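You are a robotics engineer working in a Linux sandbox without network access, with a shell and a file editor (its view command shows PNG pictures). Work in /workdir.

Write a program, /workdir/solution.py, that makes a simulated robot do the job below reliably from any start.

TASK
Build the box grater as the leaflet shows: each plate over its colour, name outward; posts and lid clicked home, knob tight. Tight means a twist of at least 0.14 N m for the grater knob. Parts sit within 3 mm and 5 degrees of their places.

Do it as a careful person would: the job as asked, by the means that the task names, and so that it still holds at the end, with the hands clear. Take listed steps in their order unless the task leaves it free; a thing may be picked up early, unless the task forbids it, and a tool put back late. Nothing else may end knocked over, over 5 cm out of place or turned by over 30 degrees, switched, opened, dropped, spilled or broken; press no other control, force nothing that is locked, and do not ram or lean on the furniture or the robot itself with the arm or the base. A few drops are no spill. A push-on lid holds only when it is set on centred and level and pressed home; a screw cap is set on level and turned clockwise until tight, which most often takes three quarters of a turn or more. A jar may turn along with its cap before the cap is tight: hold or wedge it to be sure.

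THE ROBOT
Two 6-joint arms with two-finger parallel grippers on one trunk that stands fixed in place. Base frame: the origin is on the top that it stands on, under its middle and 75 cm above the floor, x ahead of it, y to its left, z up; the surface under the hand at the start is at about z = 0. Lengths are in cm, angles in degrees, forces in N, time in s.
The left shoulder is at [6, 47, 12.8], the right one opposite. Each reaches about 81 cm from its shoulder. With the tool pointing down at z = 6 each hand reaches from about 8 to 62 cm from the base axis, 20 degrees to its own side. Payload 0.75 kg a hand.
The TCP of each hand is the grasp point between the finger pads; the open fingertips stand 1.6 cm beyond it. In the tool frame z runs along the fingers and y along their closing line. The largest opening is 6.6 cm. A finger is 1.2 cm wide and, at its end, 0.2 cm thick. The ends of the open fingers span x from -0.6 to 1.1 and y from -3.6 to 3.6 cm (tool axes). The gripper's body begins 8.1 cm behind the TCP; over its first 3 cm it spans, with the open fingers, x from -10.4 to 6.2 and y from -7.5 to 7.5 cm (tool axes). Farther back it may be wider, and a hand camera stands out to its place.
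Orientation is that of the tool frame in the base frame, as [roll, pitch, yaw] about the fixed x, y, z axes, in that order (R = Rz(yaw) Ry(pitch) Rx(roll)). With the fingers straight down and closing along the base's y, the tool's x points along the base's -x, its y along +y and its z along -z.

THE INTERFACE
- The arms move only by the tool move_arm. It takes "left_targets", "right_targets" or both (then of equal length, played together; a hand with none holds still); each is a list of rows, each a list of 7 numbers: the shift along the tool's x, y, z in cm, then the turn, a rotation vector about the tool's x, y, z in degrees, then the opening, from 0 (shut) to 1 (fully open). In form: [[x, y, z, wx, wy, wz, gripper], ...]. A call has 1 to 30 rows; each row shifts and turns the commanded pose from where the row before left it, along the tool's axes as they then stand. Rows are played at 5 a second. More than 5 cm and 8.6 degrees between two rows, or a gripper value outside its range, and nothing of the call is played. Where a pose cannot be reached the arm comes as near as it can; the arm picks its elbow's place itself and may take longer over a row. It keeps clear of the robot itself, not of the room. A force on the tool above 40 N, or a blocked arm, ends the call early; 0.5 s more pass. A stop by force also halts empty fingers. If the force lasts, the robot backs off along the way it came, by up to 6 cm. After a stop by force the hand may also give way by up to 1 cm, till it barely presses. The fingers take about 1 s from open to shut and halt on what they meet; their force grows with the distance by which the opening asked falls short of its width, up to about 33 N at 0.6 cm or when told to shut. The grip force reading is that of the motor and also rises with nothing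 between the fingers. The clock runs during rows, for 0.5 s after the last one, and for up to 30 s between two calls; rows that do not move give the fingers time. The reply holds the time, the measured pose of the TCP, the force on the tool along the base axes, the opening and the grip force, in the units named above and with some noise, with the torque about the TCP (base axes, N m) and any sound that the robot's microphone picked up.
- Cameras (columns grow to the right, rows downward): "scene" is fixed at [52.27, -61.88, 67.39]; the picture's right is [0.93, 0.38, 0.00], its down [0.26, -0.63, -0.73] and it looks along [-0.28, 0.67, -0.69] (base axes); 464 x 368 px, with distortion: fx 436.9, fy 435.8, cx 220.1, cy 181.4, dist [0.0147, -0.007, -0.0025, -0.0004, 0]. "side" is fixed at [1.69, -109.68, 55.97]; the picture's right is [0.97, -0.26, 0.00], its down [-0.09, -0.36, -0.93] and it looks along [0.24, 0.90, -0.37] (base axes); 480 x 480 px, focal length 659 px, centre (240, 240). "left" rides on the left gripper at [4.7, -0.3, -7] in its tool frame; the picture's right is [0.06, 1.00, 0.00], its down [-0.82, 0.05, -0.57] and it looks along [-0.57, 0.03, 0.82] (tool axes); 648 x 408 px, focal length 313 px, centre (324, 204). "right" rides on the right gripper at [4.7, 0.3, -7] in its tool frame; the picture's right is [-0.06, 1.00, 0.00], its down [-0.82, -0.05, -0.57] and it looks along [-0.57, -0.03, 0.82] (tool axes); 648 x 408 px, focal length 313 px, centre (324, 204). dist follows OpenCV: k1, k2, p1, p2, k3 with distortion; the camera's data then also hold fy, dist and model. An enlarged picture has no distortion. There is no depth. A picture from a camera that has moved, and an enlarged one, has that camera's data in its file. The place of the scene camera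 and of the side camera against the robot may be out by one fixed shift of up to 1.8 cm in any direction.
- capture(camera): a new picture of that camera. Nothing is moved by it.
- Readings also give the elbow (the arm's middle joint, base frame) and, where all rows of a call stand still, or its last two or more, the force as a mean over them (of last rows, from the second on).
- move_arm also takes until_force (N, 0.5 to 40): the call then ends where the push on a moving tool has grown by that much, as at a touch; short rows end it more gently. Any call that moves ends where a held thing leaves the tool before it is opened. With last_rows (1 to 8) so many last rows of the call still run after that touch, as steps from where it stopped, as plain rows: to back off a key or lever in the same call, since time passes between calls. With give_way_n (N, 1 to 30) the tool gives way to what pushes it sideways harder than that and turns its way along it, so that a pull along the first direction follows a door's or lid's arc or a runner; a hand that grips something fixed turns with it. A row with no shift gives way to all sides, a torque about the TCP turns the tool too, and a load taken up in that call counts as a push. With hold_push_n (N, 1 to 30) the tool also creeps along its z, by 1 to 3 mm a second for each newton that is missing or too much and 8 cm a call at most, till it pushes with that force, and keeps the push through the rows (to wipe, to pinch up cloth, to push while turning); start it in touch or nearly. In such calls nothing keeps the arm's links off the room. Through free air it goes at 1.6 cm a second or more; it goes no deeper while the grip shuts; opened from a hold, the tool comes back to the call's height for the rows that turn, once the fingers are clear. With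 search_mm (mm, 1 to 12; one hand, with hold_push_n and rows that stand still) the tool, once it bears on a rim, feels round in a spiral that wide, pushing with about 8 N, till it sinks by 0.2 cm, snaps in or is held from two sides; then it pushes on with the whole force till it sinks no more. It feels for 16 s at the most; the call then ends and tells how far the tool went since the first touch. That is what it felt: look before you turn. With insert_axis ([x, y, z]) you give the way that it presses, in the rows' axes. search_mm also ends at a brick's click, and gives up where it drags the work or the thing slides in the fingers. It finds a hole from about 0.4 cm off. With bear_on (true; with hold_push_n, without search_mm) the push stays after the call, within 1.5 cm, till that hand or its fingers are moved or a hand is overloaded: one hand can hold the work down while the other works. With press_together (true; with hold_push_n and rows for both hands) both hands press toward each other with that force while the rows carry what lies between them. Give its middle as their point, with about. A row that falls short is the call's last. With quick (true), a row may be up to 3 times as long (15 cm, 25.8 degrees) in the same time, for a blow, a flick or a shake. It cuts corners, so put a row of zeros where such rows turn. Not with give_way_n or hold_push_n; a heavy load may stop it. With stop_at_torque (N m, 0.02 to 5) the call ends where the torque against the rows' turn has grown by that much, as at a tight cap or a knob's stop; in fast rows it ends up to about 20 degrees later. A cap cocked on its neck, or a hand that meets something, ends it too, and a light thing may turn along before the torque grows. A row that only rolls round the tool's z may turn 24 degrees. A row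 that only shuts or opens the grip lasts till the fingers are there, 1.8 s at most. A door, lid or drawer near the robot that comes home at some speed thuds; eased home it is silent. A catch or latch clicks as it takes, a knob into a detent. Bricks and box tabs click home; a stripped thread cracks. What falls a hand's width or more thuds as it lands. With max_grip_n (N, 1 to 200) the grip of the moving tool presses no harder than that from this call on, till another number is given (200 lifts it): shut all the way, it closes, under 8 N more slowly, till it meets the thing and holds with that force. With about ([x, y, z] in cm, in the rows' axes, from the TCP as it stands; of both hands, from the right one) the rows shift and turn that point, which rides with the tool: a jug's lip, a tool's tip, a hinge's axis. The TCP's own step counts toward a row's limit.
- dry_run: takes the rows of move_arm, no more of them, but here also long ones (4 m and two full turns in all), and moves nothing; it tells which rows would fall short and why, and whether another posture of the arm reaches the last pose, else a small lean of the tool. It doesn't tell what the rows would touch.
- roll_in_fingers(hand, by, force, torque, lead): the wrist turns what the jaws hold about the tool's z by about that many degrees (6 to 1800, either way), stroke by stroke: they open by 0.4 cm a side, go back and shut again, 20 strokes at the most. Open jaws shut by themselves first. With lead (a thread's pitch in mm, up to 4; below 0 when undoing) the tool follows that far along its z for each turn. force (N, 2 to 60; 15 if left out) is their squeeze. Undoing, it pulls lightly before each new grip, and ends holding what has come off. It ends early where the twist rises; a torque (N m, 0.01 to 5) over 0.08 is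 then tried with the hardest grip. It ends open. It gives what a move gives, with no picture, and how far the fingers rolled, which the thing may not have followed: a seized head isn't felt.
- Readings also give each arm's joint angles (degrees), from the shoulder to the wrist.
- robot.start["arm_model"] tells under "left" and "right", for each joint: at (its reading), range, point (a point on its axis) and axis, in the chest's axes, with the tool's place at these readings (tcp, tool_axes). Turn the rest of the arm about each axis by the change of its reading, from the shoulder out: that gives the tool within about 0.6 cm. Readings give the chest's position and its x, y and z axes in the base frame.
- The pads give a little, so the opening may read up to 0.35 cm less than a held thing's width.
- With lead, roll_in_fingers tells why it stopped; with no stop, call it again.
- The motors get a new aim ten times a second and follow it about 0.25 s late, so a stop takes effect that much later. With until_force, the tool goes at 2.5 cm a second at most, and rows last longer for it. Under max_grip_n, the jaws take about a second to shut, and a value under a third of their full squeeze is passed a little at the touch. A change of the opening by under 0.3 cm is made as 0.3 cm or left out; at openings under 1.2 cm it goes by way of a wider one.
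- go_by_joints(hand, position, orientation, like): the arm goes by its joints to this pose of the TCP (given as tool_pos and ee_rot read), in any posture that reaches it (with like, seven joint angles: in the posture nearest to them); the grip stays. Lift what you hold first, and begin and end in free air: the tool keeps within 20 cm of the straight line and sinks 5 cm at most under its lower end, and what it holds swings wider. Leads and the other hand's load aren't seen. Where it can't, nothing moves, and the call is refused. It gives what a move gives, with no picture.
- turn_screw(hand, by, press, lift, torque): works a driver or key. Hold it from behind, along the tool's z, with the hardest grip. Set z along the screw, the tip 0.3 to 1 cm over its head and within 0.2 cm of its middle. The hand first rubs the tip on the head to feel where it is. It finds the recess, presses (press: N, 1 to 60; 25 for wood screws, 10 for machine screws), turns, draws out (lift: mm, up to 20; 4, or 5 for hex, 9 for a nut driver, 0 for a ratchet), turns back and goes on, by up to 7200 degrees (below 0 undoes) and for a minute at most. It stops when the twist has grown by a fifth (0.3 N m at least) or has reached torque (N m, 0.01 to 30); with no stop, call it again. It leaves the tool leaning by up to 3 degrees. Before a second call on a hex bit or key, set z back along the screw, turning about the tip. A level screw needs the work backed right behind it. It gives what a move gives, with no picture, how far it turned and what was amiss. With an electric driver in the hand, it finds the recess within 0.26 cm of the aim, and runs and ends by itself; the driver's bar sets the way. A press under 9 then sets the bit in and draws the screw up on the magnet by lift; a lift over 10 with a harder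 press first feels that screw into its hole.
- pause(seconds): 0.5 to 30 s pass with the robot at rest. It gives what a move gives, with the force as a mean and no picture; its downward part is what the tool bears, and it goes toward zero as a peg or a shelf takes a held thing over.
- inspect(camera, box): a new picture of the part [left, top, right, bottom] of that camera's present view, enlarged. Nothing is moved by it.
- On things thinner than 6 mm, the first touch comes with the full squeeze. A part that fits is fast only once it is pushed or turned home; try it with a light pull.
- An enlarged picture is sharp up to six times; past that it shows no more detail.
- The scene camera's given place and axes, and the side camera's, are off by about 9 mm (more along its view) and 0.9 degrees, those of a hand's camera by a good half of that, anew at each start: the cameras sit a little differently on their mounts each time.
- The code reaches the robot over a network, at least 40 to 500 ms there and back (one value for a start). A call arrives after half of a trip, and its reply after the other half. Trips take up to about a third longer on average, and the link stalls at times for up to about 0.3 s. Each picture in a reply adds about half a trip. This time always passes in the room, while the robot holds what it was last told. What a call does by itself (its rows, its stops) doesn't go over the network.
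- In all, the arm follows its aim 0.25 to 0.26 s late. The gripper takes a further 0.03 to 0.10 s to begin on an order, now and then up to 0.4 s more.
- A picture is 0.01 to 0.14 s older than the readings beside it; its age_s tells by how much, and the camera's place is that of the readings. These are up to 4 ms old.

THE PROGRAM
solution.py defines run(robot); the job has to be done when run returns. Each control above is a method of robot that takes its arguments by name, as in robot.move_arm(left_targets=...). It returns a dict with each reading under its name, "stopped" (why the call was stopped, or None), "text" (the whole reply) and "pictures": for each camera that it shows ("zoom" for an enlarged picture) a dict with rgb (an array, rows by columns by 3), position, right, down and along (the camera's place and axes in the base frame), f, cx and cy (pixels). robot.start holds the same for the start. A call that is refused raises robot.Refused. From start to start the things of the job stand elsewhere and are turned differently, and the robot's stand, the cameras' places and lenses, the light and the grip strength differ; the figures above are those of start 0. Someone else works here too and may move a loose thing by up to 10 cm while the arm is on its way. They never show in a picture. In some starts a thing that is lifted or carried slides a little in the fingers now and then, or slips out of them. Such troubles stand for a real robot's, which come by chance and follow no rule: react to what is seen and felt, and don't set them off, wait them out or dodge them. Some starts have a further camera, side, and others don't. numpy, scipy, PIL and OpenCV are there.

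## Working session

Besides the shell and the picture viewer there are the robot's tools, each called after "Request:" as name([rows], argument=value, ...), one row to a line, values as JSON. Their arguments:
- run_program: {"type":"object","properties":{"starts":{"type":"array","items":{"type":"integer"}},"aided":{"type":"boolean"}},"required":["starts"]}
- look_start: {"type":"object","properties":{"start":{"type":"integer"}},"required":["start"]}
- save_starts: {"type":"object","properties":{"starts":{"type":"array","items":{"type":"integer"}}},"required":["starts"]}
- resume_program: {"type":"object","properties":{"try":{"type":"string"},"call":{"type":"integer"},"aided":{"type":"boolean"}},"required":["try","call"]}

Start 0 reads:
time: 0.0
left_tool_pos: [34.97, 4.21, 22.0]
left_ee_rot: [179.0, -0.7, 179.5]
left_force: [0.8, -1.8, 1.1]
left_torque: [0.05, 0.01, 0.0]
left_opening: 6.6
left_gripper_force: 0.0
left_joint angles: [55.9, 40.0, 0.0, 30.5, 0.1, 110.8, 55.4]
left_elbow: [19.39, 27.31, 32.01]
right_tool_pos: [30.35, -18.16, 26.93]
right_ee_rot: [-179.1, -0.7, -179.6]
right_force: [0.1, 1.1, 0.0]
right_torque: [0.01, 0.05, 0.0]
right_opening: 6.6
right_gripper_force: 0.1
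right_joint angles: [49.8, 4.9, 0.0, 76.1, 0.0, 100.2, 49.5]
right_elbow: [11.51, -40.49, 42.2]
chest position: [-0.0, -0.0, 12.77]
chest axes: [[1.0, 0.0004, 0.0], [-0.0004, 1.0, 0.0], [0.0, 0.0, 1.0]]
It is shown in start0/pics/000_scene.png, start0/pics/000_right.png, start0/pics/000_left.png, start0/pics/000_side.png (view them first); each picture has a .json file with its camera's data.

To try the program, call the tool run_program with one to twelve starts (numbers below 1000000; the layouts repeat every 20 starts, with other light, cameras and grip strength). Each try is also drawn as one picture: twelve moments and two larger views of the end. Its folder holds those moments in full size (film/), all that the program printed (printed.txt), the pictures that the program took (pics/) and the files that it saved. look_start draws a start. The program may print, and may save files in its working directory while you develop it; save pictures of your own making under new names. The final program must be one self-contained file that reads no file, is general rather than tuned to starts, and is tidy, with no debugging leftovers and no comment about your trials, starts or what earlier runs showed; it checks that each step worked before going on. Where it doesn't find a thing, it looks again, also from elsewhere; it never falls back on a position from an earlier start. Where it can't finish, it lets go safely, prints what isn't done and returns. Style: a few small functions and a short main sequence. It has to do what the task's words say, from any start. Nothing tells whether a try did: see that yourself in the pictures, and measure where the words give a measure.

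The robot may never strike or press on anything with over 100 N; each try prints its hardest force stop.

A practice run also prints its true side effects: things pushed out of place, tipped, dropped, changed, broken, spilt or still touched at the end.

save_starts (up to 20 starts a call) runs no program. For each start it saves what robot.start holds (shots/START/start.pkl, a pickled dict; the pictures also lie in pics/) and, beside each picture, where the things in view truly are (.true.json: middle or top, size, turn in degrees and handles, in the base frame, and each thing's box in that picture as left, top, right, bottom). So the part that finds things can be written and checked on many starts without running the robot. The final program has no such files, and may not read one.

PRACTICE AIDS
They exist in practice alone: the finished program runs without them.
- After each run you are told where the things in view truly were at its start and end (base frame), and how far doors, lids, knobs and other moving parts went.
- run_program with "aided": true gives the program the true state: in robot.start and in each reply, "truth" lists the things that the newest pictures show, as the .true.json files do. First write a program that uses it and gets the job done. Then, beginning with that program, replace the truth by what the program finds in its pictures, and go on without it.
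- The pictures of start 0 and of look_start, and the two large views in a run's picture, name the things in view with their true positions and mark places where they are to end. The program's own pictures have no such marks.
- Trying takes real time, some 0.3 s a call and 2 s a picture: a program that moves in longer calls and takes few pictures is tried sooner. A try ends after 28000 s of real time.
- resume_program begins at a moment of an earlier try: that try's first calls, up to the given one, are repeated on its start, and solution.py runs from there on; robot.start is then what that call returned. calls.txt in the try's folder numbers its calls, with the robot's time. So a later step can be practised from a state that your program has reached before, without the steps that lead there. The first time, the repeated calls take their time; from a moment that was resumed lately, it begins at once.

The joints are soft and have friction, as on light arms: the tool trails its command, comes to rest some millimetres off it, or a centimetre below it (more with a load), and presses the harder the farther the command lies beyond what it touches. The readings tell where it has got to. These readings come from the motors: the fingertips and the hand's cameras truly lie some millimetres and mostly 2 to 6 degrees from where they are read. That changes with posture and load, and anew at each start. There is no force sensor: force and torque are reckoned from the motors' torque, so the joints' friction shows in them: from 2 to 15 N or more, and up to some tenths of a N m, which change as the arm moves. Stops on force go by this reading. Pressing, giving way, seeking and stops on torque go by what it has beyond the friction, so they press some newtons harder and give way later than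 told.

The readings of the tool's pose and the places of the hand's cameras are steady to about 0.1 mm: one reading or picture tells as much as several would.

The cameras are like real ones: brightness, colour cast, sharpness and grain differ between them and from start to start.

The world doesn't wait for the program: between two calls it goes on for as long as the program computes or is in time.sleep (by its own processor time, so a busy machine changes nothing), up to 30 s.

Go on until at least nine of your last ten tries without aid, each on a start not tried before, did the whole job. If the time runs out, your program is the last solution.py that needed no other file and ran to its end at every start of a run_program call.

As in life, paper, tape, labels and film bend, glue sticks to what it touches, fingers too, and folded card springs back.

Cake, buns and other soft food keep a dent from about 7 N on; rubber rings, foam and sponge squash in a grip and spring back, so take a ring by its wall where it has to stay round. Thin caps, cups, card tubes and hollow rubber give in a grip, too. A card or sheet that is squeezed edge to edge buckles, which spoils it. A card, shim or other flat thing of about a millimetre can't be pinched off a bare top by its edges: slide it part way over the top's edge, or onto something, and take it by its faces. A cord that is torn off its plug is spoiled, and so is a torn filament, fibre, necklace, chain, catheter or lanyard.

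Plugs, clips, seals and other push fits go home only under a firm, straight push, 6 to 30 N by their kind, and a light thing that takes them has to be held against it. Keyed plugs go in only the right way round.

```bash
cd /workdir; ls -laR . | head -50; nproc; free -g; python3 -c "import cv2, scipy, numpy; print(cv2.__version__, scipy.__version__, numpy.__version__)"; python3 --version
```

```text
.:
total 16
drwxr-xr-x  4 agent agent 4096 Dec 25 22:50 .
drwxr-xr-x 22 root  root  4096 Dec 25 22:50 ..
drwxr-xr-x  2 agent agent 4096 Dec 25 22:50 pics
drwxr-xr-x  3 agent agent 4096 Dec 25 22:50 start0

./pics:
total 8
drwxr-xr-x 2 agent agent 4096 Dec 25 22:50 .
drwxr-xr-x 4 agent agent 4096 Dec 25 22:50 ..

./start0:
total 12
drwxr-xr-x 3 agent agent 4096 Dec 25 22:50 .
drwxr-xr-x 4 agent agent 4096 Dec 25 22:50 ..
drwxr-xr-x 2 agent agent 4096 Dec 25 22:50 pics

./start0/pics:
total 1444
drwxr-xr-x 2 agent agent   4096 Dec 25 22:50 .
drwxr-xr-x 3 agent agent   4096 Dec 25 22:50 ..
-rw-r--r-- 1 agent agent    193 Jan  1  1970 000_left.json
-rw-r--r-- 1 agent agent 385198 Jan  1  1970 000_left.png
-rw-r--r-- 1 agent agent    198 Jan  1  1970 000_right.json
-rw-r--r-- 1 agent agent 416420 Jan  1  1970 000_right.png
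-rw-r--r-- 1 agent agent    273 Jan  1  1970 000_scene.json
-rw-r--r-- 1 agent agent 294343 Jan  1  1970 000_scene.png
-rw-r--r-- 1 agent agent    196 Jan  1  1970 000_side.json
-rw-r--r-- 1 agent agent 350512 Jan  1  1970 000_side.png
2
               total        used        free      shared  buff/cache   available
Mem:               3           0           3           0           0           3
Swap:              0           0           0
4.12.0 1.16.1 2.3.5
Python 3.13.15
```

View /workdir/start0/pics/000_scene.png

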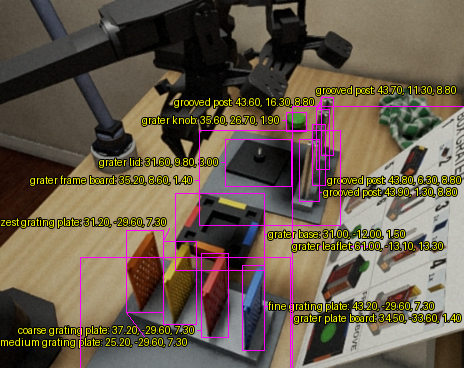

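View /workdir/start0/pics/000_right.png

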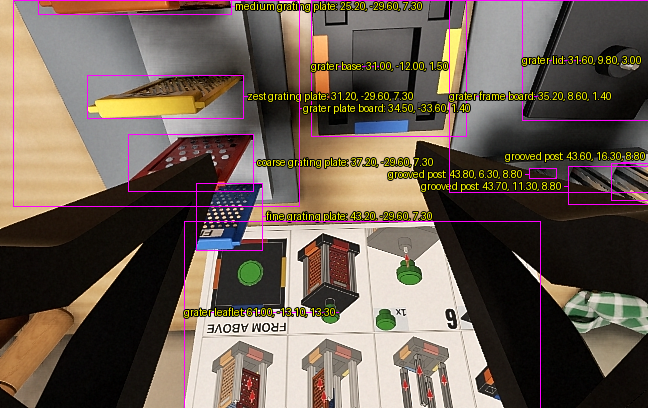

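View /workdir/start0/pics/000_left.png

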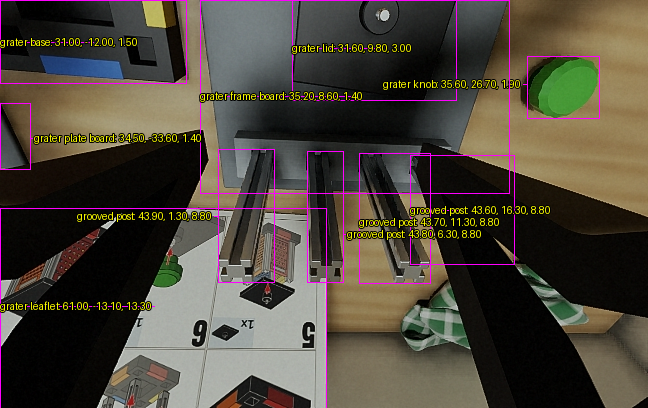

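View /workdir/start0/pics/000_side.png

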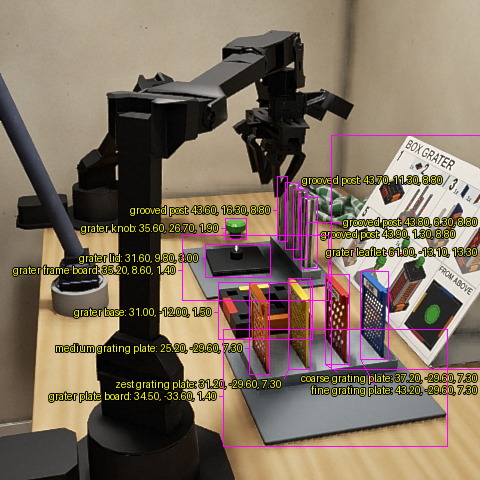

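Request:
save_starts(starts=[0,1,2,3,4,5,6,7,8,9,10,11,12,13,14,15,16,17,18,19])

```text
shots/0: start.pkl, pics/000_scene.true.json, pics/000_right.true.json, pics/000_left.true.json, pics/000_side.true.json
shots/1: start.pkl, pics/000_scene.true.json, pics/000_right.true.json, pics/000_left.true.json, pics/000_side.true.json
shots/2: start.pkl, pics/000_scene.true.json, pics/000_right.true.json, pics/000_left.true.json, pics/000_side.true.json
shots/3: start.pkl, pics/000_scene.true.json, pics/000_right.true.json, pics/000_left.true.json, pics/000_side.true.json
shots/4: start.pkl, pics/000_scene.true.json, pics/000_right.true.json, pics/000_left.true.json, pics/000_side.true.json
shots/5: start.pkl, pics/000_scene.true.json, pics/000_right.true.json, pics/000_left.true.json, pics/000_side.true.json
shots/6: start.pkl, pics/000_scene.true.json, pics/000_right.true.json, pics/000_left.true.json, pics/000_side.true.json
shots/7: start.pkl, pics/000_scene.true.json, pics/000_right.true.json, pics/000_left.true.json, pics/000_side.true.json
shots/8: start.pkl, pics/000_scene.true.json, pics/000_right.true.json, pics/000_left.true.json, pics/000_side.true.json
shots/9: start.pkl, pics/000_scene.true.json, pics/000_right.true.json, pics/000_left.true.json, pics/000_side.true.json
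shots/10: start.pkl, pics/000_scene.true.json, pics/000_right.true.json, pics/000_left.true.json, pics/000_side.true.json
shots/11: start.pkl, pics/000_scene.true.json, pics/000_right.true.json, pics/000_left.true.json, pics/000_side.true.json
shots/12: start.pkl, pics/000_scene.true.json, pics/000_right.true.json, pics/000_left.true.json, pics/000_side.true.json
shots/13: start.pkl, pics/000_scene.true.json, pics/000_right.true.json, pics/000_left.true.json, pics/000_side.true.json
shots/14: start.pkl, pics/000_scene.true.json, pics/000_right.true.json, pics/000_left.true.json, pics/000_side.true.json
shots/15: start.pkl, pics/000_scene.true.json, pics/000_right.true.json, pics/000_left.true.json, pics/000_side.true.json
shots/16: start.pkl, pics/000_scene.true.json, pics/000_right.true.json, pics/000_left.true.json, pics/000_side.true.json
shots/17: start.pkl, pics/000_scene.true.json, pics/000_right.true.json, pics/000_left.true.json, pics/000_side.true.json
shots/18: start.pkl, pics/000_scene.true.json, pics/000_right.true.json, pics/000_left.true.json, pics/000_side.true.json
shots/19: start.pkl, pics/000_scene.true.json, pics/000_right.true.json, pics/000_left.true.json, pics/000_side.true.json
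```

```bash
cd /workdir; cat start0/pics/*.json; ls -R shots | head -40; pip list 2>/dev/null
```

```text
{"position": [30.29, 3.88, 29.11], "right": [-0.0499, 0.9986, 0.0184], "down": [0.8243, 0.0307, 0.5654], "along": [0.564, 0.0434, -0.8246], "f": 313.2, "cx": 324.0, "cy": 204.0, "age_s": 0.025}{"position": [25.63, -17.87, 33.96], "right": [0.0554, 0.9983, -0.0159], "down": [0.8242, -0.0367, 0.5652], "along": [0.5637, -0.0443, -0.8248], "f": 313.2, "cx": 324.0, "cy": 204.0, "age_s": 0.051}{"position": [52.27, -61.88, 67.39], "right": [0.9252, 0.3794, 0.0], "down": [0.2599, -0.6338, -0.7285], "along": [-0.2764, 0.6741, -0.685], "f": 436.9, "cx": 220.1, "cy": 181.4, "fy": 435.8, "dist": [0.0147, -0.007, -0.0025, -0.0004, 0], "model": "radial", "age_s": 0.034}{"position": [1.69, -109.68, 55.97], "right": [0.9667, -0.2557, 0.0], "down": [-0.0943, -0.3563, -0.9296], "along": [0.2377, 0.8987, -0.3686], "f": 659.4, "cx": 240.0, "cy": 240.0, "age_s": 0.042}shots:
0
1
10
11
12
13
14
15
16
17
18
19
2
3
4
5
6
7
8
9

shots/0:
pics
start.pkl

shots/0/pics:
000_left.json
000_left.png
000_left.true.json
000_right.json
000_right.png
000_right.true.json
000_scene.json
000_scene.png
000_scene.true.json
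000_side.json
000_side.png
000_side.true.json
```

```bash
cd /workdir; cat shots/0/pics/000_scene.true.json; echo; python3 -c "
import pickle
d=pickle.load(open('shots/0/start.pkl','rb'))
for k,v in d.items():
    if k=='pictures':
        for c,p in v.items(): print(c,{a:(b.shape if a=='rgb' else b) for a,b in p.items()})
    else: print(k,':',v)
"
```

```text
{"time_s": 0.0, "things": [{"name": "grater base", "centre": [31.0, -12.0, 1.5], "size": [13.2, 13.2, 3.0], "yaw": -90.0, "tilt": 0, "foot_top_z": [0.0, 3.0], "box": [175, 193, 264, 270]}, {"name": "coarse grating plate", "centre": [37.2, -29.6, 7.3], "size": [7.9, 1.2, 13.0], "yaw": -90.0, "tilt": 3, "foot_top_z": [0.8, 13.9], "box": [201, 253, 228, 337]}, {"name": "medium grating plate", "centre": [25.2, -29.6, 7.3], "size": [7.9, 1.2, 13.0], "yaw": -90.0, "tilt": 3, "foot_top_z": [0.8, 13.9], "box": [126, 230, 163, 312]}, {"name": "fine grating plate", "centre": [43.2, -29.6, 7.3], "size": [7.9, 1.2, 13.0], "yaw": -90.0, "tilt": 3, "foot_top_z": [0.8, 13.9], "box": [242, 265, 264, 350]}, {"name": "zest grating plate", "centre": [31.2, -29.6, 7.3], "size": [7.9, 1.2, 13.0], "yaw": -90.0, "tilt": 3, "foot_top_z": [0.8, 13.9], "box": [163, 241, 196, 324]}, {"name": "grooved post", "centre": [43.6, 16.3, 8.8], "size": [1.8, 1.8, 16.0], "yaw": -89.0, "tilt": 0, "foot_top_z": [0.8, 16.8], "box": [321, 97, 333, 155]}, {"name": "grooved post", "centre": [43.7, 11.3, 8.8], "size": [1.8, 1.8, 16.0], "yaw": -89.0, "tilt": 0, "foot_top_z": [0.8, 16.8], "box": [316, 109, 329, 169]}, {"name": "grooved post", "centre": [43.8, 6.3, 8.8], "size": [1.8, 1.8, 16.0], "yaw": -89.0, "tilt": 0, "foot_top_z": [0.8, 16.8], "box": [312, 124, 325, 185]}, {"name": "grooved post", "centre": [43.9, 1.3, 8.8], "size": [1.8, 1.8, 16.0], "yaw":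 -89.0, "tilt": 0, "foot_top_z": [0.8, 16.8], "box": [299, 139, 319, 201]}, {"name": "grater lid", "centre": [31.6, 9.8, 3.0], "size": [11.6, 11.6, 4.3], "yaw": -3.0, "tilt": 0, "foot_top_z": [0.8, 5.1], "box": [225, 139, 291, 186]}, {"name": "grater knob", "centre": [35.6, 26.7, 1.9], "size": [4.8, 4.8, 3.8], "yaw": 64.0, "tilt": 0, "foot_top_z": [0.0, 3.9], "box": [286, 112, 306, 131]}, {"name": "grater frame board", "centre": [35.2, 8.6, 1.4], "size": [24.0, 26.0, 2.8], "yaw": -89.0, "tilt": 0, "foot_top_z": [0.0, 2.8], "box": [199, 130, 340, 225]}, {"name": "grater plate board", "centre": [34.5, -33.6, 1.4], "size": [24.0, 26.0, 2.8], "yaw": -90.0, "tilt": 0, "foot_top_z": [0.0, 2.8], "box": [80, 257, 290, 378]}, {"name": "grater leaflet", "centre": [61.0, -13.1, 13.3], "size": [42.0, 19.3, 26.5], "yaw": -91.0, "tilt": 0, "foot_top_z": [0.0, 26.5], "box": [292, 106, 465, 378]}]}
stopped : None
text : time: 0.0
left_tool_pos: [34.97, 4.21, 22.0]
left_ee_rot: [179.0, -0.7, 179.5]
left_force: [0.8, -1.8, 1.1]
left_torque: [0.05, 0.01, 0.0]
left_opening: 6.6
left_gripper_force: 0.0
left_joint angles: [55.9, 40.0, 0.0, 30.5, 0.1, 110.8, 55.4]
left_elbow: [19.39, 27.31, 32.01]
right_tool_pos: [30.35, -18.16, 26.93]
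right_ee_rot: [-179.1, -0.7, -179.6]
right_force: [0.1, 1.1, 0.0]
right_torque: [0.01, 0.05, 0.0]
right_opening: 6.6
right_gripper_force: 0.1
right_joint angles: [49.8, 4.9, 0.0, 76.1, 0.0, 100.2, 49.5]
right_elbow: [11.51, -40.49, 42.2]
chest position: [-0.0, -0.0, 12.77]
chest axes: [[1.0, 0.0004, 0.0], [-0.0004, 1.0, 0.0], [0.0, 0.0, 1.0]]
time : 0.0
left_tool_pos : [34.97, 4.21, 22.0]
left_ee_rot : [179.0, -0.7, 179.5]
left_force : [0.8, -1.8, 1.1]
left_torque : [0.05, 0.01, 0.0]
left_opening : 6.6
left_gripper_force : 0.0
left_joint angles : [55.9, 40.0, 0.0, 30.5, 0.1, 110.8, 55.4]
left_elbow : [19.39, 27.31, 32.01]
right_tool_pos : [30.35, -18.16, 26.93]
right_ee_rot : [-179.1, -0.7, -179.6]
right_force : [0.1, 1.1, 0.0]
right_torque : [0.01, 0.05, 0.0]
right_opening : 6.6
right_gripper_force : 0.1
right_joint angles : [49.8, 4.9, 0.0, 76.1, 0.0, 100.2, 49.5]
right_elbow : [11.51, -40.49, 42.2]
chest position : [-0.0, -0.0, 12.77]
chest axes : [[1.0, 0.0004, 0.0], [-0.0004, 1.0, 0.0], [0.0, 0.0, 1.0]]
scene {'position': array([ 52.27, -61.88,  67.39]), 'right': array([0.9252, 0.3794, 0.    ]), 'down': array([ 0.2599, -0.6338, -0.7285]), 'along': array([-0.2764,  0.6741, -0.685 ]), 'f': 436.9, 'cx': 220.1, 'cy': 181.4, 'fy': 435.8, 'dist': array([ 0.0147, -0.007 , -0.0025, -0.0004,  0.    ]), 'model': 'radial', 'age_s': 0.034, 'rgb': (368, 464, 3)}
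right {'position': array([ 25.63, -17.87,  33.96]), 'right': array([ 0.0554,  0.9983, -0.0159]), 'down': array([ 0.8242, -0.0367,  0.5652]), 'along': array([ 0.5637, -0.0443, -0.8248]), 'f': 313.2, 'cx': 324.0, 'cy': 204.0, 'age_s': 0.051, 'rgb': (408, 648, 3)}
left {'position': array([30.29,  3.88, 29.11]), 'right': array([-0.0499,  0.9986,  0.0184]), 'down': array([0.8243, 0.0307, 0.5654]), 'along': array([ 0.564 ,  0.0434, -0.8246]), 'f': 313.2, 'cx': 324.0, 'cy': 204.0, 'age_s': 0.025, 'rgb': (408, 648, 3)}
side {'position': array([   1.69, -109.68,   55.97]), 'right': array([ 0.9667, -0.2557,  0.    ]), 'down': array([-0.0943, -0.3563, -0.9296]), 'along': array([ 0.2377,  0.8987, -0.3686]), 'f': 659.4, 'cx': 240.0, 'cy': 240.0, 'age_s': 0.042, 'rgb': (480, 480, 3)}
arm_model : {'left': {'at': [55.89, 39.99, 0.0, 30.47, 0.08, 110.8, 55.39], 'range': [[-175.0, 175.0], [-104.0, 70.0], [0.0, 0.0], [2.0, 178.0], [-175.0, 175.0], [-105.0, 126.0], [-175.0, 175.0]], 'point': [[6.0, 47.0, -4.8], [6.0, 47.0, 0.0], [6.0, 47.0, 0.0], [19.37, 27.26, 19.16], [29.94, 11.65, 25.85], [35.23, 3.85, 29.19], [35.09, 4.03, 18.72]], 'axis': [[0.0, 0.0, -1.0], [0.828, 0.5608, 0.0], [0.0, 0.0, 0.0], [0.828, 0.5608, 0.0], [-0.5285, 0.7803, -0.3345], [0.8282, 0.5604, -0.0014], [0.0134, -0.0174, 0.9998]], 'slides': [False, False, False, False, False, False, False], 'tcp': [34.97, 4.2, 9.22], 'tool_axes': [[-0.9999, 0.0083, 0.0128], [0.0085, 0.9998, 0.0173], [-0.0126, 0.0174, -0.9998]]}, 'right': {'at': [49.85, 4.89, 0.0, 76.09, 0.02, 100.2, 49.46], 'range': [[-175.0, 175.0], [-104.0, 70.0], [0.0, 0.0], [2.0, 178.0], [-175.0, 175.0], [-105.0, 126.0], [-175.0, 175.0]], 'point': [[6.0, -47.0, -4.8], [6.0, -47.0, 0.0], [6.0, -47.0, 0.0], [11.48, -40.51, 29.39], [24.21, -25.41, 32.52], [30.58, -17.86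, 34.09], [30.44, -18.03, 23.62]], 'axis': [[0.0, 0.0, 1.0], [-0.7643, 0.6449, 0.0], [0.0, 0.0, 0.0], [-0.7643, 0.6449, 0.0], [0.6369, 0.7549, 0.1568], [-0.7643, 0.6448, 0.0004], [-0.0136, -0.0155, -0.9998]], 'slides': [False, False, False, False, False, False, False], 'tcp': [30.32, -18.17, 14.12], 'tool_axes': [[-0.9999, -0.0058, 0.0129], [-0.006, 0.9999, -0.0154], [-0.0128, -0.0155, -0.9998]]}}
```

```bash
cd /workdir; mkdir -p dev; cat > dev/mont.py <<'E'
import sys,cv2,numpy as np
def mont(files,cols,out,scale=1):
    ims=[cv2.imread(f) if isinstance(f,str) else f for f in files]
    ims=[cv2.resize(i,None,fx=scale,fy=scale,interpolation=cv2.INTER_CUBIC if scale>1 else cv2.INTER_AREA) for i in ims]
    h=max(i.shape[0] for i in ims);w=max(i.shape[1] for i in ims)
    rows=(len(ims)+cols-1)//cols
    M=np.zeros((rows*h,cols*w,3),np.uint8)
    for k,i in enumerate(ims):
        M[k//cols*h:k//cols*h+i.shape[0],k%cols*w:k%cols*w+i.shape[1]]=i
    cv2.imwrite(out,M)
if __name__=='__main__':
    mont(sys.argv[4:],int(sys.argv[2]),sys.argv[1],float(sys.argv[3]))
E
python3 dev/mont.py dev/m1.png 4 1 shots/{0..11}/pics/000_scene.png; python3 dev/mont.py dev/m2.png 4 1 shots/{12..19}/pics/000_scene.png
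```

```text
(no output)
```

View /workdir/dev/m1.png

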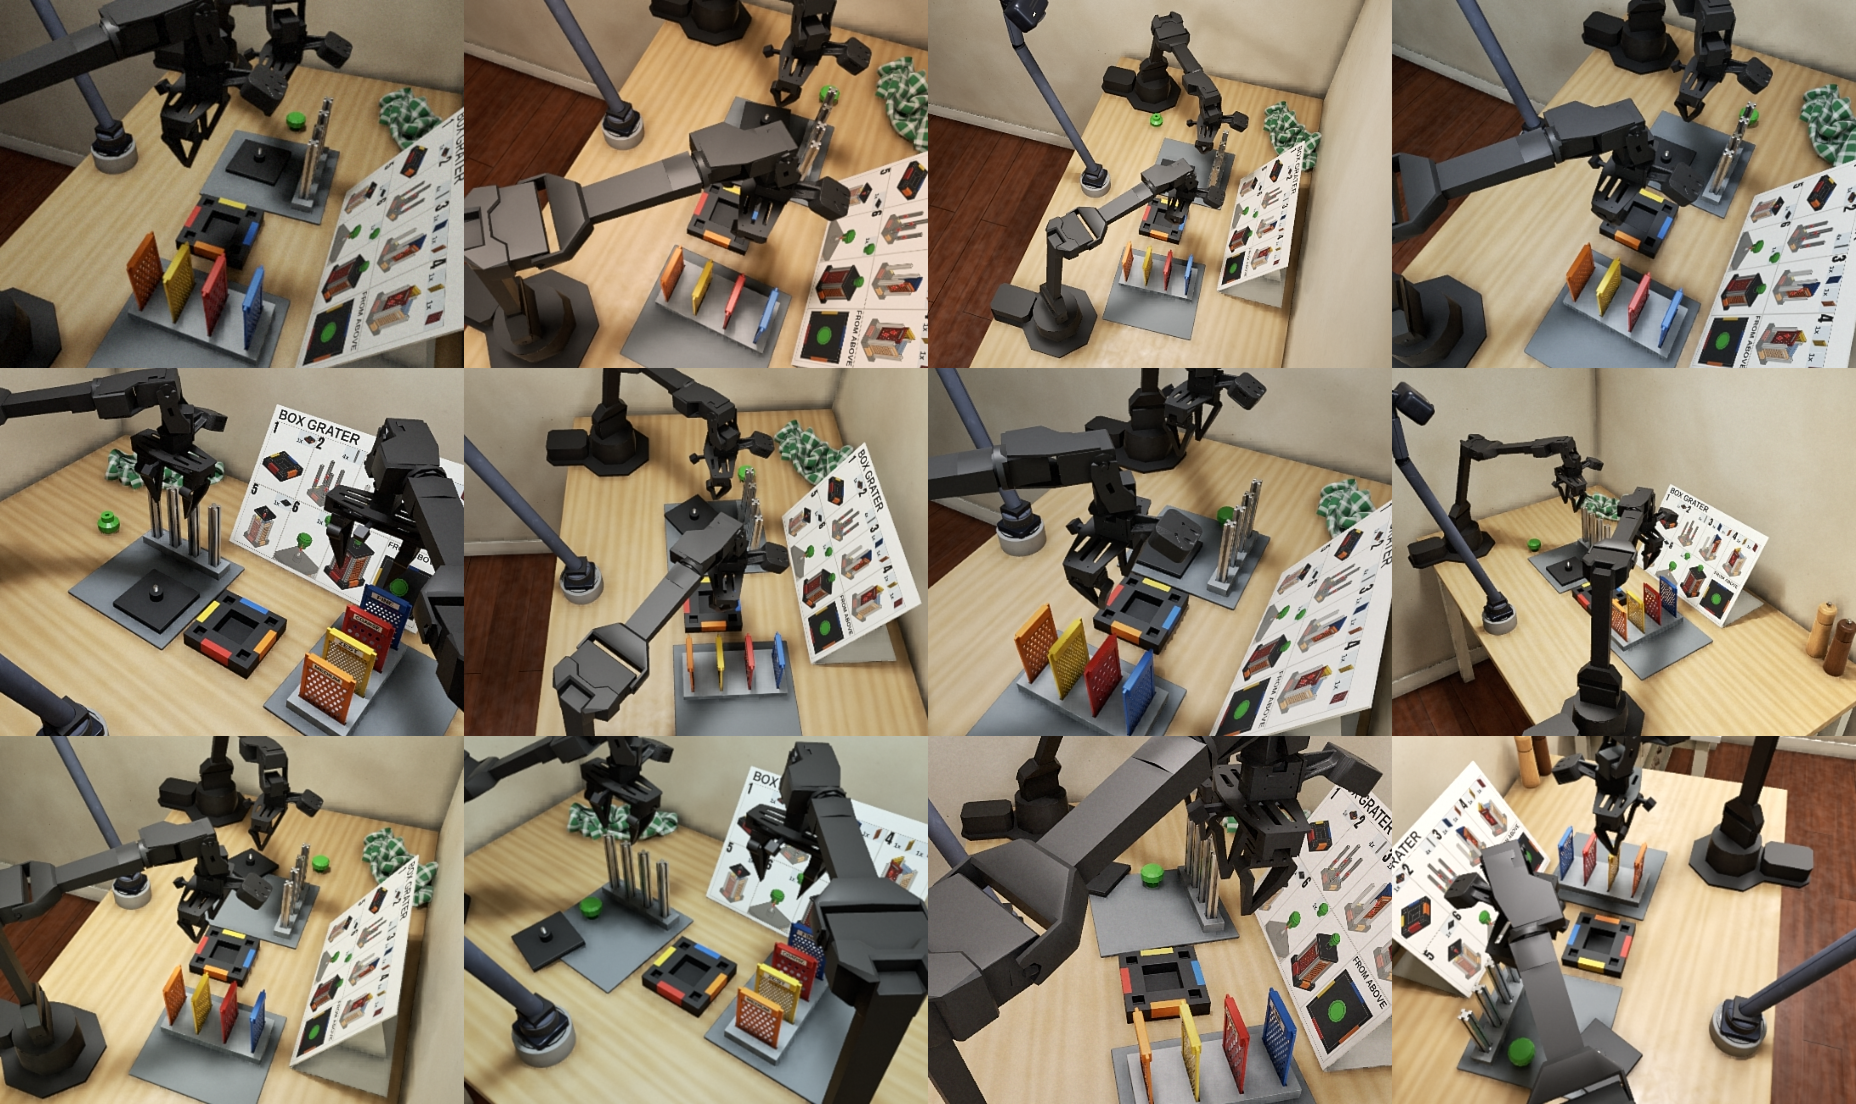

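```bash
cd /workdir; cat > dev/tab.py <<'E'
import json,glob,pickle
for s in range(20):
    T={}
    for f in glob.glob(f'shots/{s}/pics/*.true.json'):
        for t in json.load(open(f))['things']:
            T[(t['name'],tuple(t['centre']))]=t
    d=pickle.load(open(f'shots/{s}/start.pkl','rb'))
    print('==',s,list(d['pictures']),d['left_tool_pos'],d['right_tool_pos'],d['arm_model']['left']['point'][0],d['chest position'])
    print('  ',' | '.join(f"{t['name'].replace('grater ','').replace(' grating plate','').replace('grooved ','')} {t['centre']} y{t['yaw']:.0f} t{t['tilt']}" for k,t in sorted(T.items()) if 'post' not in k[0] ))
E
python3 dev/tab.py
```

```text
== 0 ['scene', 'right', 'left', 'side'] [34.97, 4.21, 22.0] [30.35, -18.16, 26.93] [6.0, 47.0, -4.8] [-0.0, -0.0, 12.77]
   coarse [37.2, -29.6, 7.3] y-90 t3 | fine [43.2, -29.6, 7.3] y-90 t3 | base [31.0, -12.0, 1.5] y-90 t0 | frame board [35.2, 8.6, 1.4] y-89 t0 | knob [35.6, 26.7, 1.9] y64 t0 | leaflet [61.0, -13.1, 13.3] y-91 t0 | lid [31.6, 9.8, 3.0] y-3 t0 | plate board [34.5, -33.6, 1.4] y-90 t0 | medium [25.2, -29.6, 7.3] y-90 t3 | zest [31.2, -29.6, 7.3] y-90 t3
== 1 ['scene', 'right', 'left', 'side'] [34.1, 8.8, 22.05] [36.55, -20.05, 22.18] [6.0, 47.0, -4.8] [0.01, -0.0, 12.82]Traceback (most recent call last):
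  File "/workdir/dev/tab.py", line 9, in <module>
    print('  ',' | '.join(f"{t['name'].replace('grater ','').replace(' grating plate','').replace('grooved ','')} {t['centre']} y{t['yaw']:.0f} t{t['tilt']}" for k,t in sorted(T.items()) if 'post' not in k[0] ))
               ~~~~~~~~~~^^^^^^^^^^^^^^^^^^^^^^^^^^^^^^^^^^^^^^^^^^^^^^^^^^^^^^^^^^^^^^^^^^^^^^^^^^^^^^^^^^^^^^^^^^^^^^^^^^^^^^^^^^^^^^^^^^^^^^^^^^^^^^^^^^^^^^^^^^^^^^^^^^^^^^^^^^^^^^^^^^^^^^^^^^^^^^^^^^^^^^^^^
  File "/workdir/dev/tab.py", line 9, in <genexpr>
    print('  ',' | '.join(f"{t['name'].replace('grater ','').replace(' grating plate','').replace('grooved ','')} {t['centre']} y{t['yaw']:.0f} t{t['tilt']}" for k,t in sorted(T.items()) if 'post' not in k[0] ))
                                                                                                                                  ~^^^^^^^
KeyError: 'yaw'
```

```bash
cd /workdir; python3 dev/mont.py dev/m1.png 3 1 shots/{0..8}/pics/000_right.png; python3 dev/mont.py dev/m2.png 3 1 shots/{0..8}/pics/000_left.png
```

```text
(no output)
```

View /workdir/dev/m1.png

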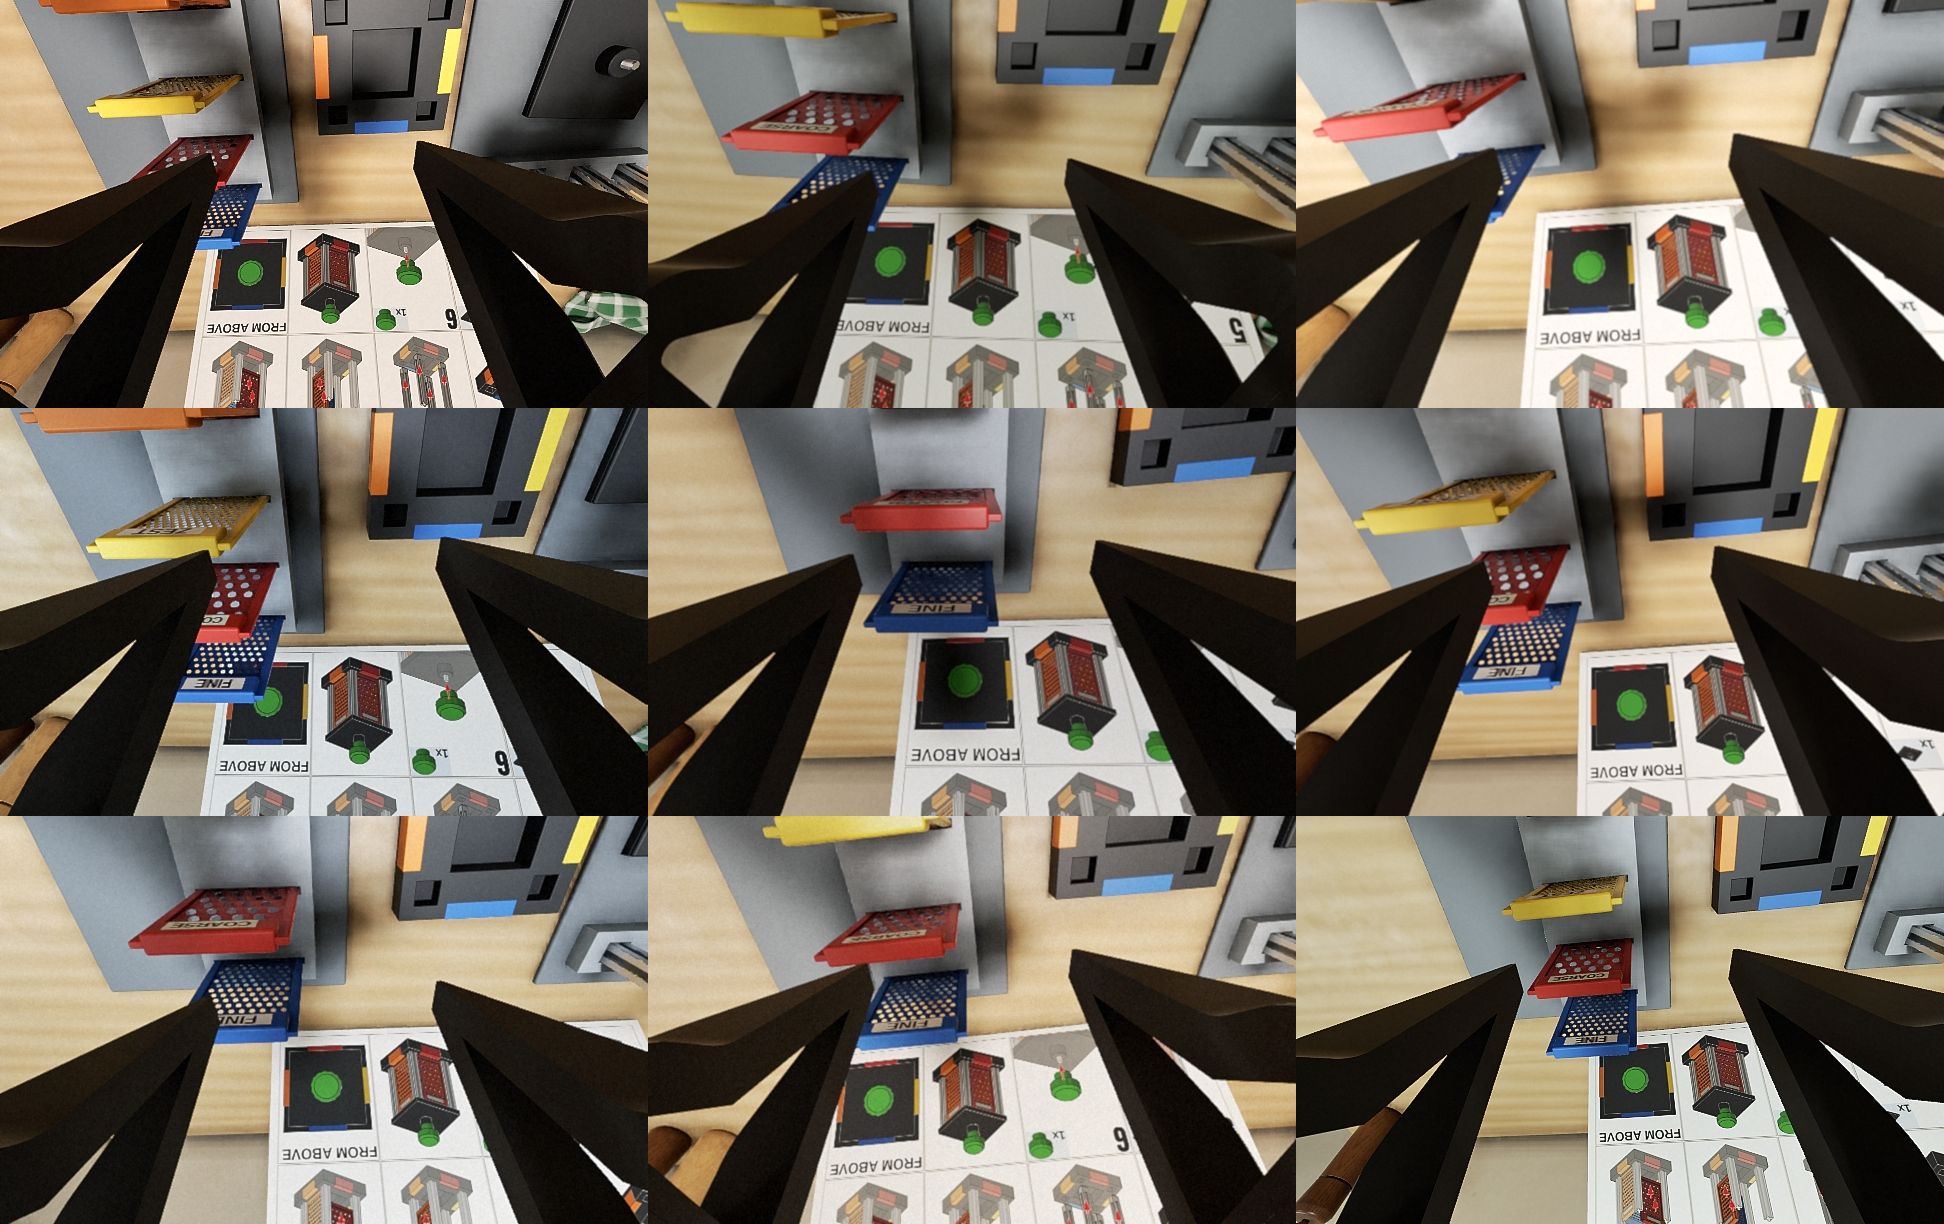

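```bash
cd /workdir; sed -i "s/y{t\['yaw'\]:.0f} t{t\['tilt'\]}/y{t.get('yaw')} t{t.get('tilt')}/" dev/tab.py; python3 dev/tab.py | sed 's/, /,/g; s/ t0//g; s/\.0 / /g'; grep -h -o '{"name": "grater knob"[^}]*}' shots/1/pics/*.true.json | head -2
```

```text
== 0 ['scene','right','left','side'] [34.97,4.21,22.0] [30.35,-18.16,26.93] [6.0,47.0,-4.8] [-0.0,-0.0,12.77]
   coarse [37.2,-29.6,7.3] y-90 t3 | fine [43.2,-29.6,7.3] y-90 t3 | base [31.0,-12.0,1.5] y-90 | frame board [35.2,8.6,1.4] y-89 | knob [35.6,26.7,1.9] y64 | leaflet [61.0,-13.1,13.3] y-91 | lid [31.6,9.8,3.0] y-3 | plate board [34.5,-33.6,1.4] y-90 | medium [25.2,-29.6,7.3] y-90 t3 | zest [31.2,-29.6,7.3] y-90 t3
== 1 ['scene','right','left','side'] [34.1,8.8,22.05] [36.55,-20.05,22.18] [6.0,47.0,-4.8] [0.01,-0.0,12.82]
   checked towel [64.1,35.4,1.9] yNone tNone | coarse [38.5,-30.5,7.3] y-92 t3 | fine [44.5,-30.8,7.3] y-92 t3 | base [31.0,-12.0,1.5] y-90 | frame board [34.5,9.6,1.4] y-90 | knob [43.7,29.5,1.9] y-2 | leaflet [61.6,-14.1,13.3] y-89 | lid [31.3,15.0,3.0] y-171 | plate board [35.6,-34.4,1.4] y-92 | medium [26.5,-30.0,7.3] y-92 t3 | zest [32.5,-30.3,7.3] y-92 t3
== 2 ['scene','right','left','side'] [33.24,11.85,22.1] [31.86,-15.1,22.18] [6.0,47.0,-4.8] [0.0,-0.01,12.8]
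   checked towel [59.1,40.4,1.9] yNone tNone | coarse [32.6,-26.5,7.3] y-87 t3 | fine [38.5,-26.2,7.3] y-87 t3 | base [26.0,-7.0,1.5] y-90 | frame board [29.5,14.6,1.4] y-90 | knob [11.6,32.8,1.9] y-150 t180 | leaflet [56.5,-4.1,13.3] y-89 | lid [24.5,10.6,3.0] y-90 | plate board [30.1,-30.6,1.4] y-87 | medium [20.6,-27.2,7.3] y-87 t3 | zest [26.6,-26.8,7.3] y-87 t3
== 3 ['scene','right','left','side'] [33.47,11.12,22.02] [31.09,-16.62,22.22] [6.0,47.0,-4.8] [0.01,-0.01,12.81]
   coarse [39.7,-25.8,7.3] y-90 t3 | fine [45.7,-25.9,7.3] y-90 t3 | base [31.0,-7.0,1.5] y-90 | frame board [34.5,14.6,1.4] y-90 | knob [42.9,33.5,1.9] y43 | leaflet [61.6,-9.2,13.3] y-89 | lid [29.5,10.6,3.0] y-90 | plate board [36.9,-29.8,1.4] y-90 | medium [27.7,-25.8,7.3] y-90 t3 | zest [33.7,-25.8,7.3] y-90 t3
== 4 ['scene','right','left','side'] [33.98,9.37,22.04] [37.94,-22.89,22.17] [6.0,47.0,-4.8] [0.01,0.01,12.8]
   coarse [37.9,-26.2,7.3] y-93 t3 | fine [43.9,-26.4,7.3] y-93 t3 | base [31.8,-5.8,1.5] y-88 | frame board [34.3,14.7,1.4] y-89 | knob [40.4,34.8,1.9] y104 t180 | leaflet [61.7,-10.6,13.3] y-92 | lid [29.3,10.6,3.0] y-89 | plate board [35.0,-30.0,1.4] y-93 | medium [25.9,-25.6,7.3] y-93 t3 | zest [31.9,-25.9,7.3] y-93 t3
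== 5 ['scene','right','left','side'] [32.84,12.96,22.11] [31.4,-15.91,22.14] [6.0,47.0,-4.8] [-0.01,0.0,12.8]
   coarse [37.2,-24.6,7.3] y-90 t3 | fine [43.2,-24.6,7.3] y-90 t3 | base [31.0,-7.0,1.5] y-90 | frame board [33.5,13.9,1.4] y-88 | knob [43.6,34.0,1.9] y34 | leaflet [61.5,-1.4,13.3] y-90 | lid [28.3,19.4,3.0] y126 | plate board [34.5,-28.6,1.4] y-90 | medium [25.2,-24.6,7.3] y-90 t3 | zest [31.2,-24.6,7.3] y-90 t3
== 6 ['scene','right','left','side'] [32.05,14.98,26.0] [36.61,-19.87,22.1] [6.0,47.0,-4.8] [0.01,-0.0,12.81]
   coarse [37.2,-24.6,7.3] y-90 t3 | fine [43.2,-24.6,7.3] y-90 t3 | base [33.4,-6.2,1.5] y-89 | frame board [35.1,14.9,1.4] y-90 | knob [37.6,26.3,2.7] y-7 | leaflet [63.1,-3.8,13.3] y-90 | lid [30.1,10.9,3.0] y-90 | plate board [34.5,-28.6,1.4] y-90 | medium [25.2,-24.6,7.3] y-90 t3 | zest [31.2,-24.6,7.3] y-90 t3
== 7 ['scene','right','left','side'] [32.94,12.81,25.65] [36.06,-21.08,22.22] [6.0,47.0,-4.8] [-0.01,0.01,12.79]
   coarse [37.3,-25.6,7.3] y-89 t3 | fine [43.3,-25.4,7.3] y-89 t3 | base [31.0,-7.0,1.5] y-90 | frame board [34.5,14.6,1.4] y-90 | knob [26.5,30.7,1.9] y-87 | leaflet [62.2,-16.9,13.3] y-87 | lid [29.5,10.6,3.0] y-90 | plate board [34.7,-29.6,1.4] y-89 | medium [25.3,-25.8,7.3] y-89 t3 | zest [31.3,-25.7,7.3] y-89 t3
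== 8 ['scene','right','left','side'] [34.02,9.32,22.08] [32.51,-26.24,27.04] [6.0,47.0,-4.8] [-0.0,0.0,12.81]
   checked towel [64.1,35.4,1.9] yNone tNone | coarse [39.1,-31.0,7.3] y-90 t3 | fine [45.1,-31.0,7.3] y-90 t3 | base [31.0,-12.0,1.5] y-90 | frame board [33.3,8.8,1.4] y-91 | knob [44.4,28.2,1.9] y-26 | leaflet [62.0,-12.9,13.3] y-89 | lid [25.8,22.0,2.8] y-119 t4 | plate board [36.4,-35.0,1.4] y-90 | medium [27.1,-30.9,7.3] y-90 t3 | zest [33.1,-31.0,7.3] y-90 t3
== 9 ['scene','right','left','side'] [28.51,4.35,26.51] [34.0,-24.3,25.38] [6.0,47.0,-4.8] [0.01,0.01,12.8]
   coarse [32.2,-29.6,7.3] y-90 t3 | fine [38.2,-29.6,7.3] y-90 t3 | base [26.0,-12.0,1.5] y-90 | frame board [27.6,9.5,1.4] y-94 | knob [27.8,15.5,2.7] y-9 | leaflet [56.6,-22.3,13.3] y-93 | lid [16.4,17.5,2.8] y-108 t6 | plate board [29.5,-33.6,1.4] y-90 | medium [20.2,-29.6,7.3] y-90 t3 | zest [26.2,-29.6,7.3] y-90 t3
== 10 ['scene','right','left','side'] [34.91,4.86,21.99] [31.01,-28.18,32.94] [6.0,47.0,-4.8] [0.01,-0.0,12.8]
   checked towel [59.1,35.4,1.9] yNone tNone | coarse [32.5,-30.5,7.3] y-87 t3 | fine [38.5,-30.2,7.3] y-87 t3 | base [26.0,-12.0,1.5] y-90 | frame board [28.6,9.5,1.4] y-87 | knob [28.6,16.9,2.7] y44 | leaflet [56.2,-10.6,13.3] y-92 | lid [16.8,21.2,2.7] y-33 t4 | plate board [30.0,-34.6,1.4] y-87 | medium [20.5,-31.1,7.3] y-87 t3 | zest [26.5,-30.8,7.3] y-87 t3
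== 11 ['scene','right','left','side'] [34.77,5.91,24.08] [29.25,-19.92,27.68] [6.0,47.0,-4.8] [0.02,0.0,12.78]
   coarse [38.7,-30.4,7.3] y-93 t3 | fine [44.7,-30.7,7.3] y-93 t3 | base [31.0,-12.0,1.5] y-90 | frame board [36.1,8.8,1.4] y-89 | knob [37.5,15.7,2.7] y137 | leaflet [61.8,-14.1,13.3] y-93 | lid [23.8,12.8,3.0] y66 | plate board [35.8,-34.2,1.4] y-93 | medium [26.7,-29.8,7.3] y-93 t3 | zest [32.7,-30.1,7.3] y-93 t3
== 12 ['scene','right','left','side'] [31.95,14.97,22.1] [32.72,-12.95,22.1] [6.0,47.0,-4.8] [0.01,-0.01,12.79]
   coarse [37.6,-25.6,7.3] y-89 t3 | fine [43.6,-25.5,7.3] y-89 t3 | base [33.3,-6.3,1.5] y-89 | frame board [34.5,14.6,1.4] y-90 | knob [31.1,25.8,2.7] y-151 | leaflet [60.3,-1.5,13.3] y-92 | lid [32.6,11.7,3.0] y170 | plate board [35.0,-29.6,1.4] y-89 | medium [25.6,-25.8,7.3] y-89 t3 | zest [31.6,-25.7,7.3] y-89 t3
== 13 ['scene','right','left','side'] [30.38,18.1,24.68] [27.2,-9.58,27.98] [6.0,47.0,-4.8] [-0.01,-0.03,12.8]
   coarse [33.6,-20.8,7.3] y-91 t3 | fine [39.6,-20.9,7.3] y-91 t3 | base [26.2,-0.8,1.5] y-91 | frame board [29.5,19.6,1.4] y-90 | knob [30.6,38.8,1.9] y17 | leaflet [55.8,3.0,13.3] y-90 | lid [24.5,15.6,3.0] y-90 | plate board [30.8,-24.7,1.4] y-91 | medium [21.6,-20.6,7.3] y-91 t3 | zest [27.6,-20.7,7.3] y-91 t3
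== 14 ['scene','right','left','side'] [28.65,2.32,21.99] [30.35,-18.09,24.88] [6.0,47.0,-4.8] [-0.01,-0.01,12.81]
   coarse [33.5,-30.9,7.3] y-90 t3 | fine [39.5,-30.9,7.3] y-90 t3 | base [26.7,-11.5,1.5] y-86 | frame board [30.8,9.7,1.4] y-87 | knob [30.1,29.7,1.9] y-163 t180 | leaflet [57.0,-11.5,13.3] y-91 | lid [21.4,6.7,3.0] y-170 | plate board [30.8,-34.9,1.4] y-90 | medium [21.5,-30.9,7.3] y-90 t3 | zest [27.5,-30.9,7.3] y-90 t3
== 15 ['scene','right','left','side'] [31.98,14.99,24.44] [32.6,-13.18,22.13] [6.0,47.0,-4.8] [0.01,0.01,12.81]
   coarse [38.3,-26.5,7.3] y-88 t3 | fine [44.3,-26.2,7.3] y-88 t3 | base [31.0,-7.0,1.5] y-90 | frame board [34.5,14.6,1.4] y-90 | knob [28.1,33.3,1.9] y111 | leaflet [62.0,-4.6,13.3] y-87 | lid [29.5,10.6,3.0] y-90 | plate board [35.7,-30.6,1.4] y-88 | medium [26.3,-26.9,7.3] y-88 t3 | zest [32.3,-26.7,7.3] y-88 t3
== 16 ['scene','right','left','side'] [34.78,5.74,22.04] [28.74,-20.69,30.01] [6.0,47.0,-4.8] [0.01,0.01,12.81]
   checked towel [59.1,35.4,1.9] yNone tNone | coarse [33.1,-31.2,7.3] y-88 t3 | fine [39.1,-30.9,7.3] y-88 t3 | base [26.0,-12.0,1.5] y-90 | frame board [28.6,9.1,1.4] y-92 | knob [18.9,27.5,1.9] y-25 | leaflet [55.1,-18.0,13.3] y-90 | lid [23.4,5.3,3.0] y-92 | plate board [30.5,-35.3,1.4] y-88 | medium [21.1,-31.7,7.3] y-88 t3 | zest [27.1,-31.4,7.3] y-88 t3
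== 17 ['scene','right','left','side'] [36.93,19.42,22.09] [32.95,-12.5,25.4] [6.0,47.0,-4.8] [-0.01,-0.02,12.79]
   checked towel [59.1,45.4,1.9] yNone tNone | coarse [34.3,-21.0,7.3] y-92 t3 | fine [40.3,-21.3,7.3] y-92 t3 | base [26.0,-2.0,1.5] y-90 | frame board [29.5,19.6,1.4] y-90 | knob [19.3,36.0,1.9] y111 | leaflet [56.9,-1.8,13.3] y-90 | lid [25.7,19.0,3.0] y-14 | plate board [31.4,-24.9,1.4] y-92 | medium [22.3,-20.6,7.3] y-92 t3 | zest [28.3,-20.8,7.3] y-92 t3
== 18 ['scene','right','left','side'] [34.18,8.56,22.04] [30.74,-17.33,26.57] [6.0,47.0,-4.8] [-0.0,-0.0,12.79]
   checked towel [64.1,35.4,1.9] yNone tNone | coarse [37.5,-30.1,7.3] y-88 t3 | fine [43.5,-29.9,7.3] y-88 t3 | base [31.0,-12.0,1.5] y-90 | frame board [34.5,9.6,1.4] y-90 | knob [39.8,24.7,1.9] y96 | leaflet [61.5,-20.5,13.3] y-91 | lid [20.3,7.1,2.8] y-80 t6 | plate board [34.9,-34.2,1.4] y-88 | medium [25.5,-30.6,7.3] y-88 t3 | zest [31.5,-30.3,7.3] y-88 t3
== 19 ['scene','right','left','side'] [29.75,19.28,25.34] [33.38,-10.98,22.04] [6.0,47.0,-4.8] [-0.01,-0.01,12.81]
   coarse [38.7,-20.4,7.3] y-92 t3 | fine [44.7,-20.6,7.3] y-92 t3 | base [31.0,-2.0,1.5] y-90 | frame board [34.5,19.6,1.4] y-90 | knob [41.9,39.2,1.9] y23 | leaflet [61.7,5.0,13.3] y-92 | lid [29.6,20.7,3.0] y113 | plate board [35.8,-24.3,1.4] y-92 | medium [26.7,-19.9,7.3] y-92 t3 | zest [32.7,-20.1,7.3] y-92 t3
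{"name": "grater knob", "centre": [43.7, 29.5, 1.9], "size": [4.8, 4.8, 3.8], "yaw": -2.0, "tilt": 0, "foot_top_z": [0.0, 3.9]}
{"name": "grater knob", "centre": [43.7, 29.5, 1.9], "size": [4.8, 4.8, 3.8], "yaw": -2.0, "tilt": 0, "foot_top_z": [0.0, 3.9]}
```

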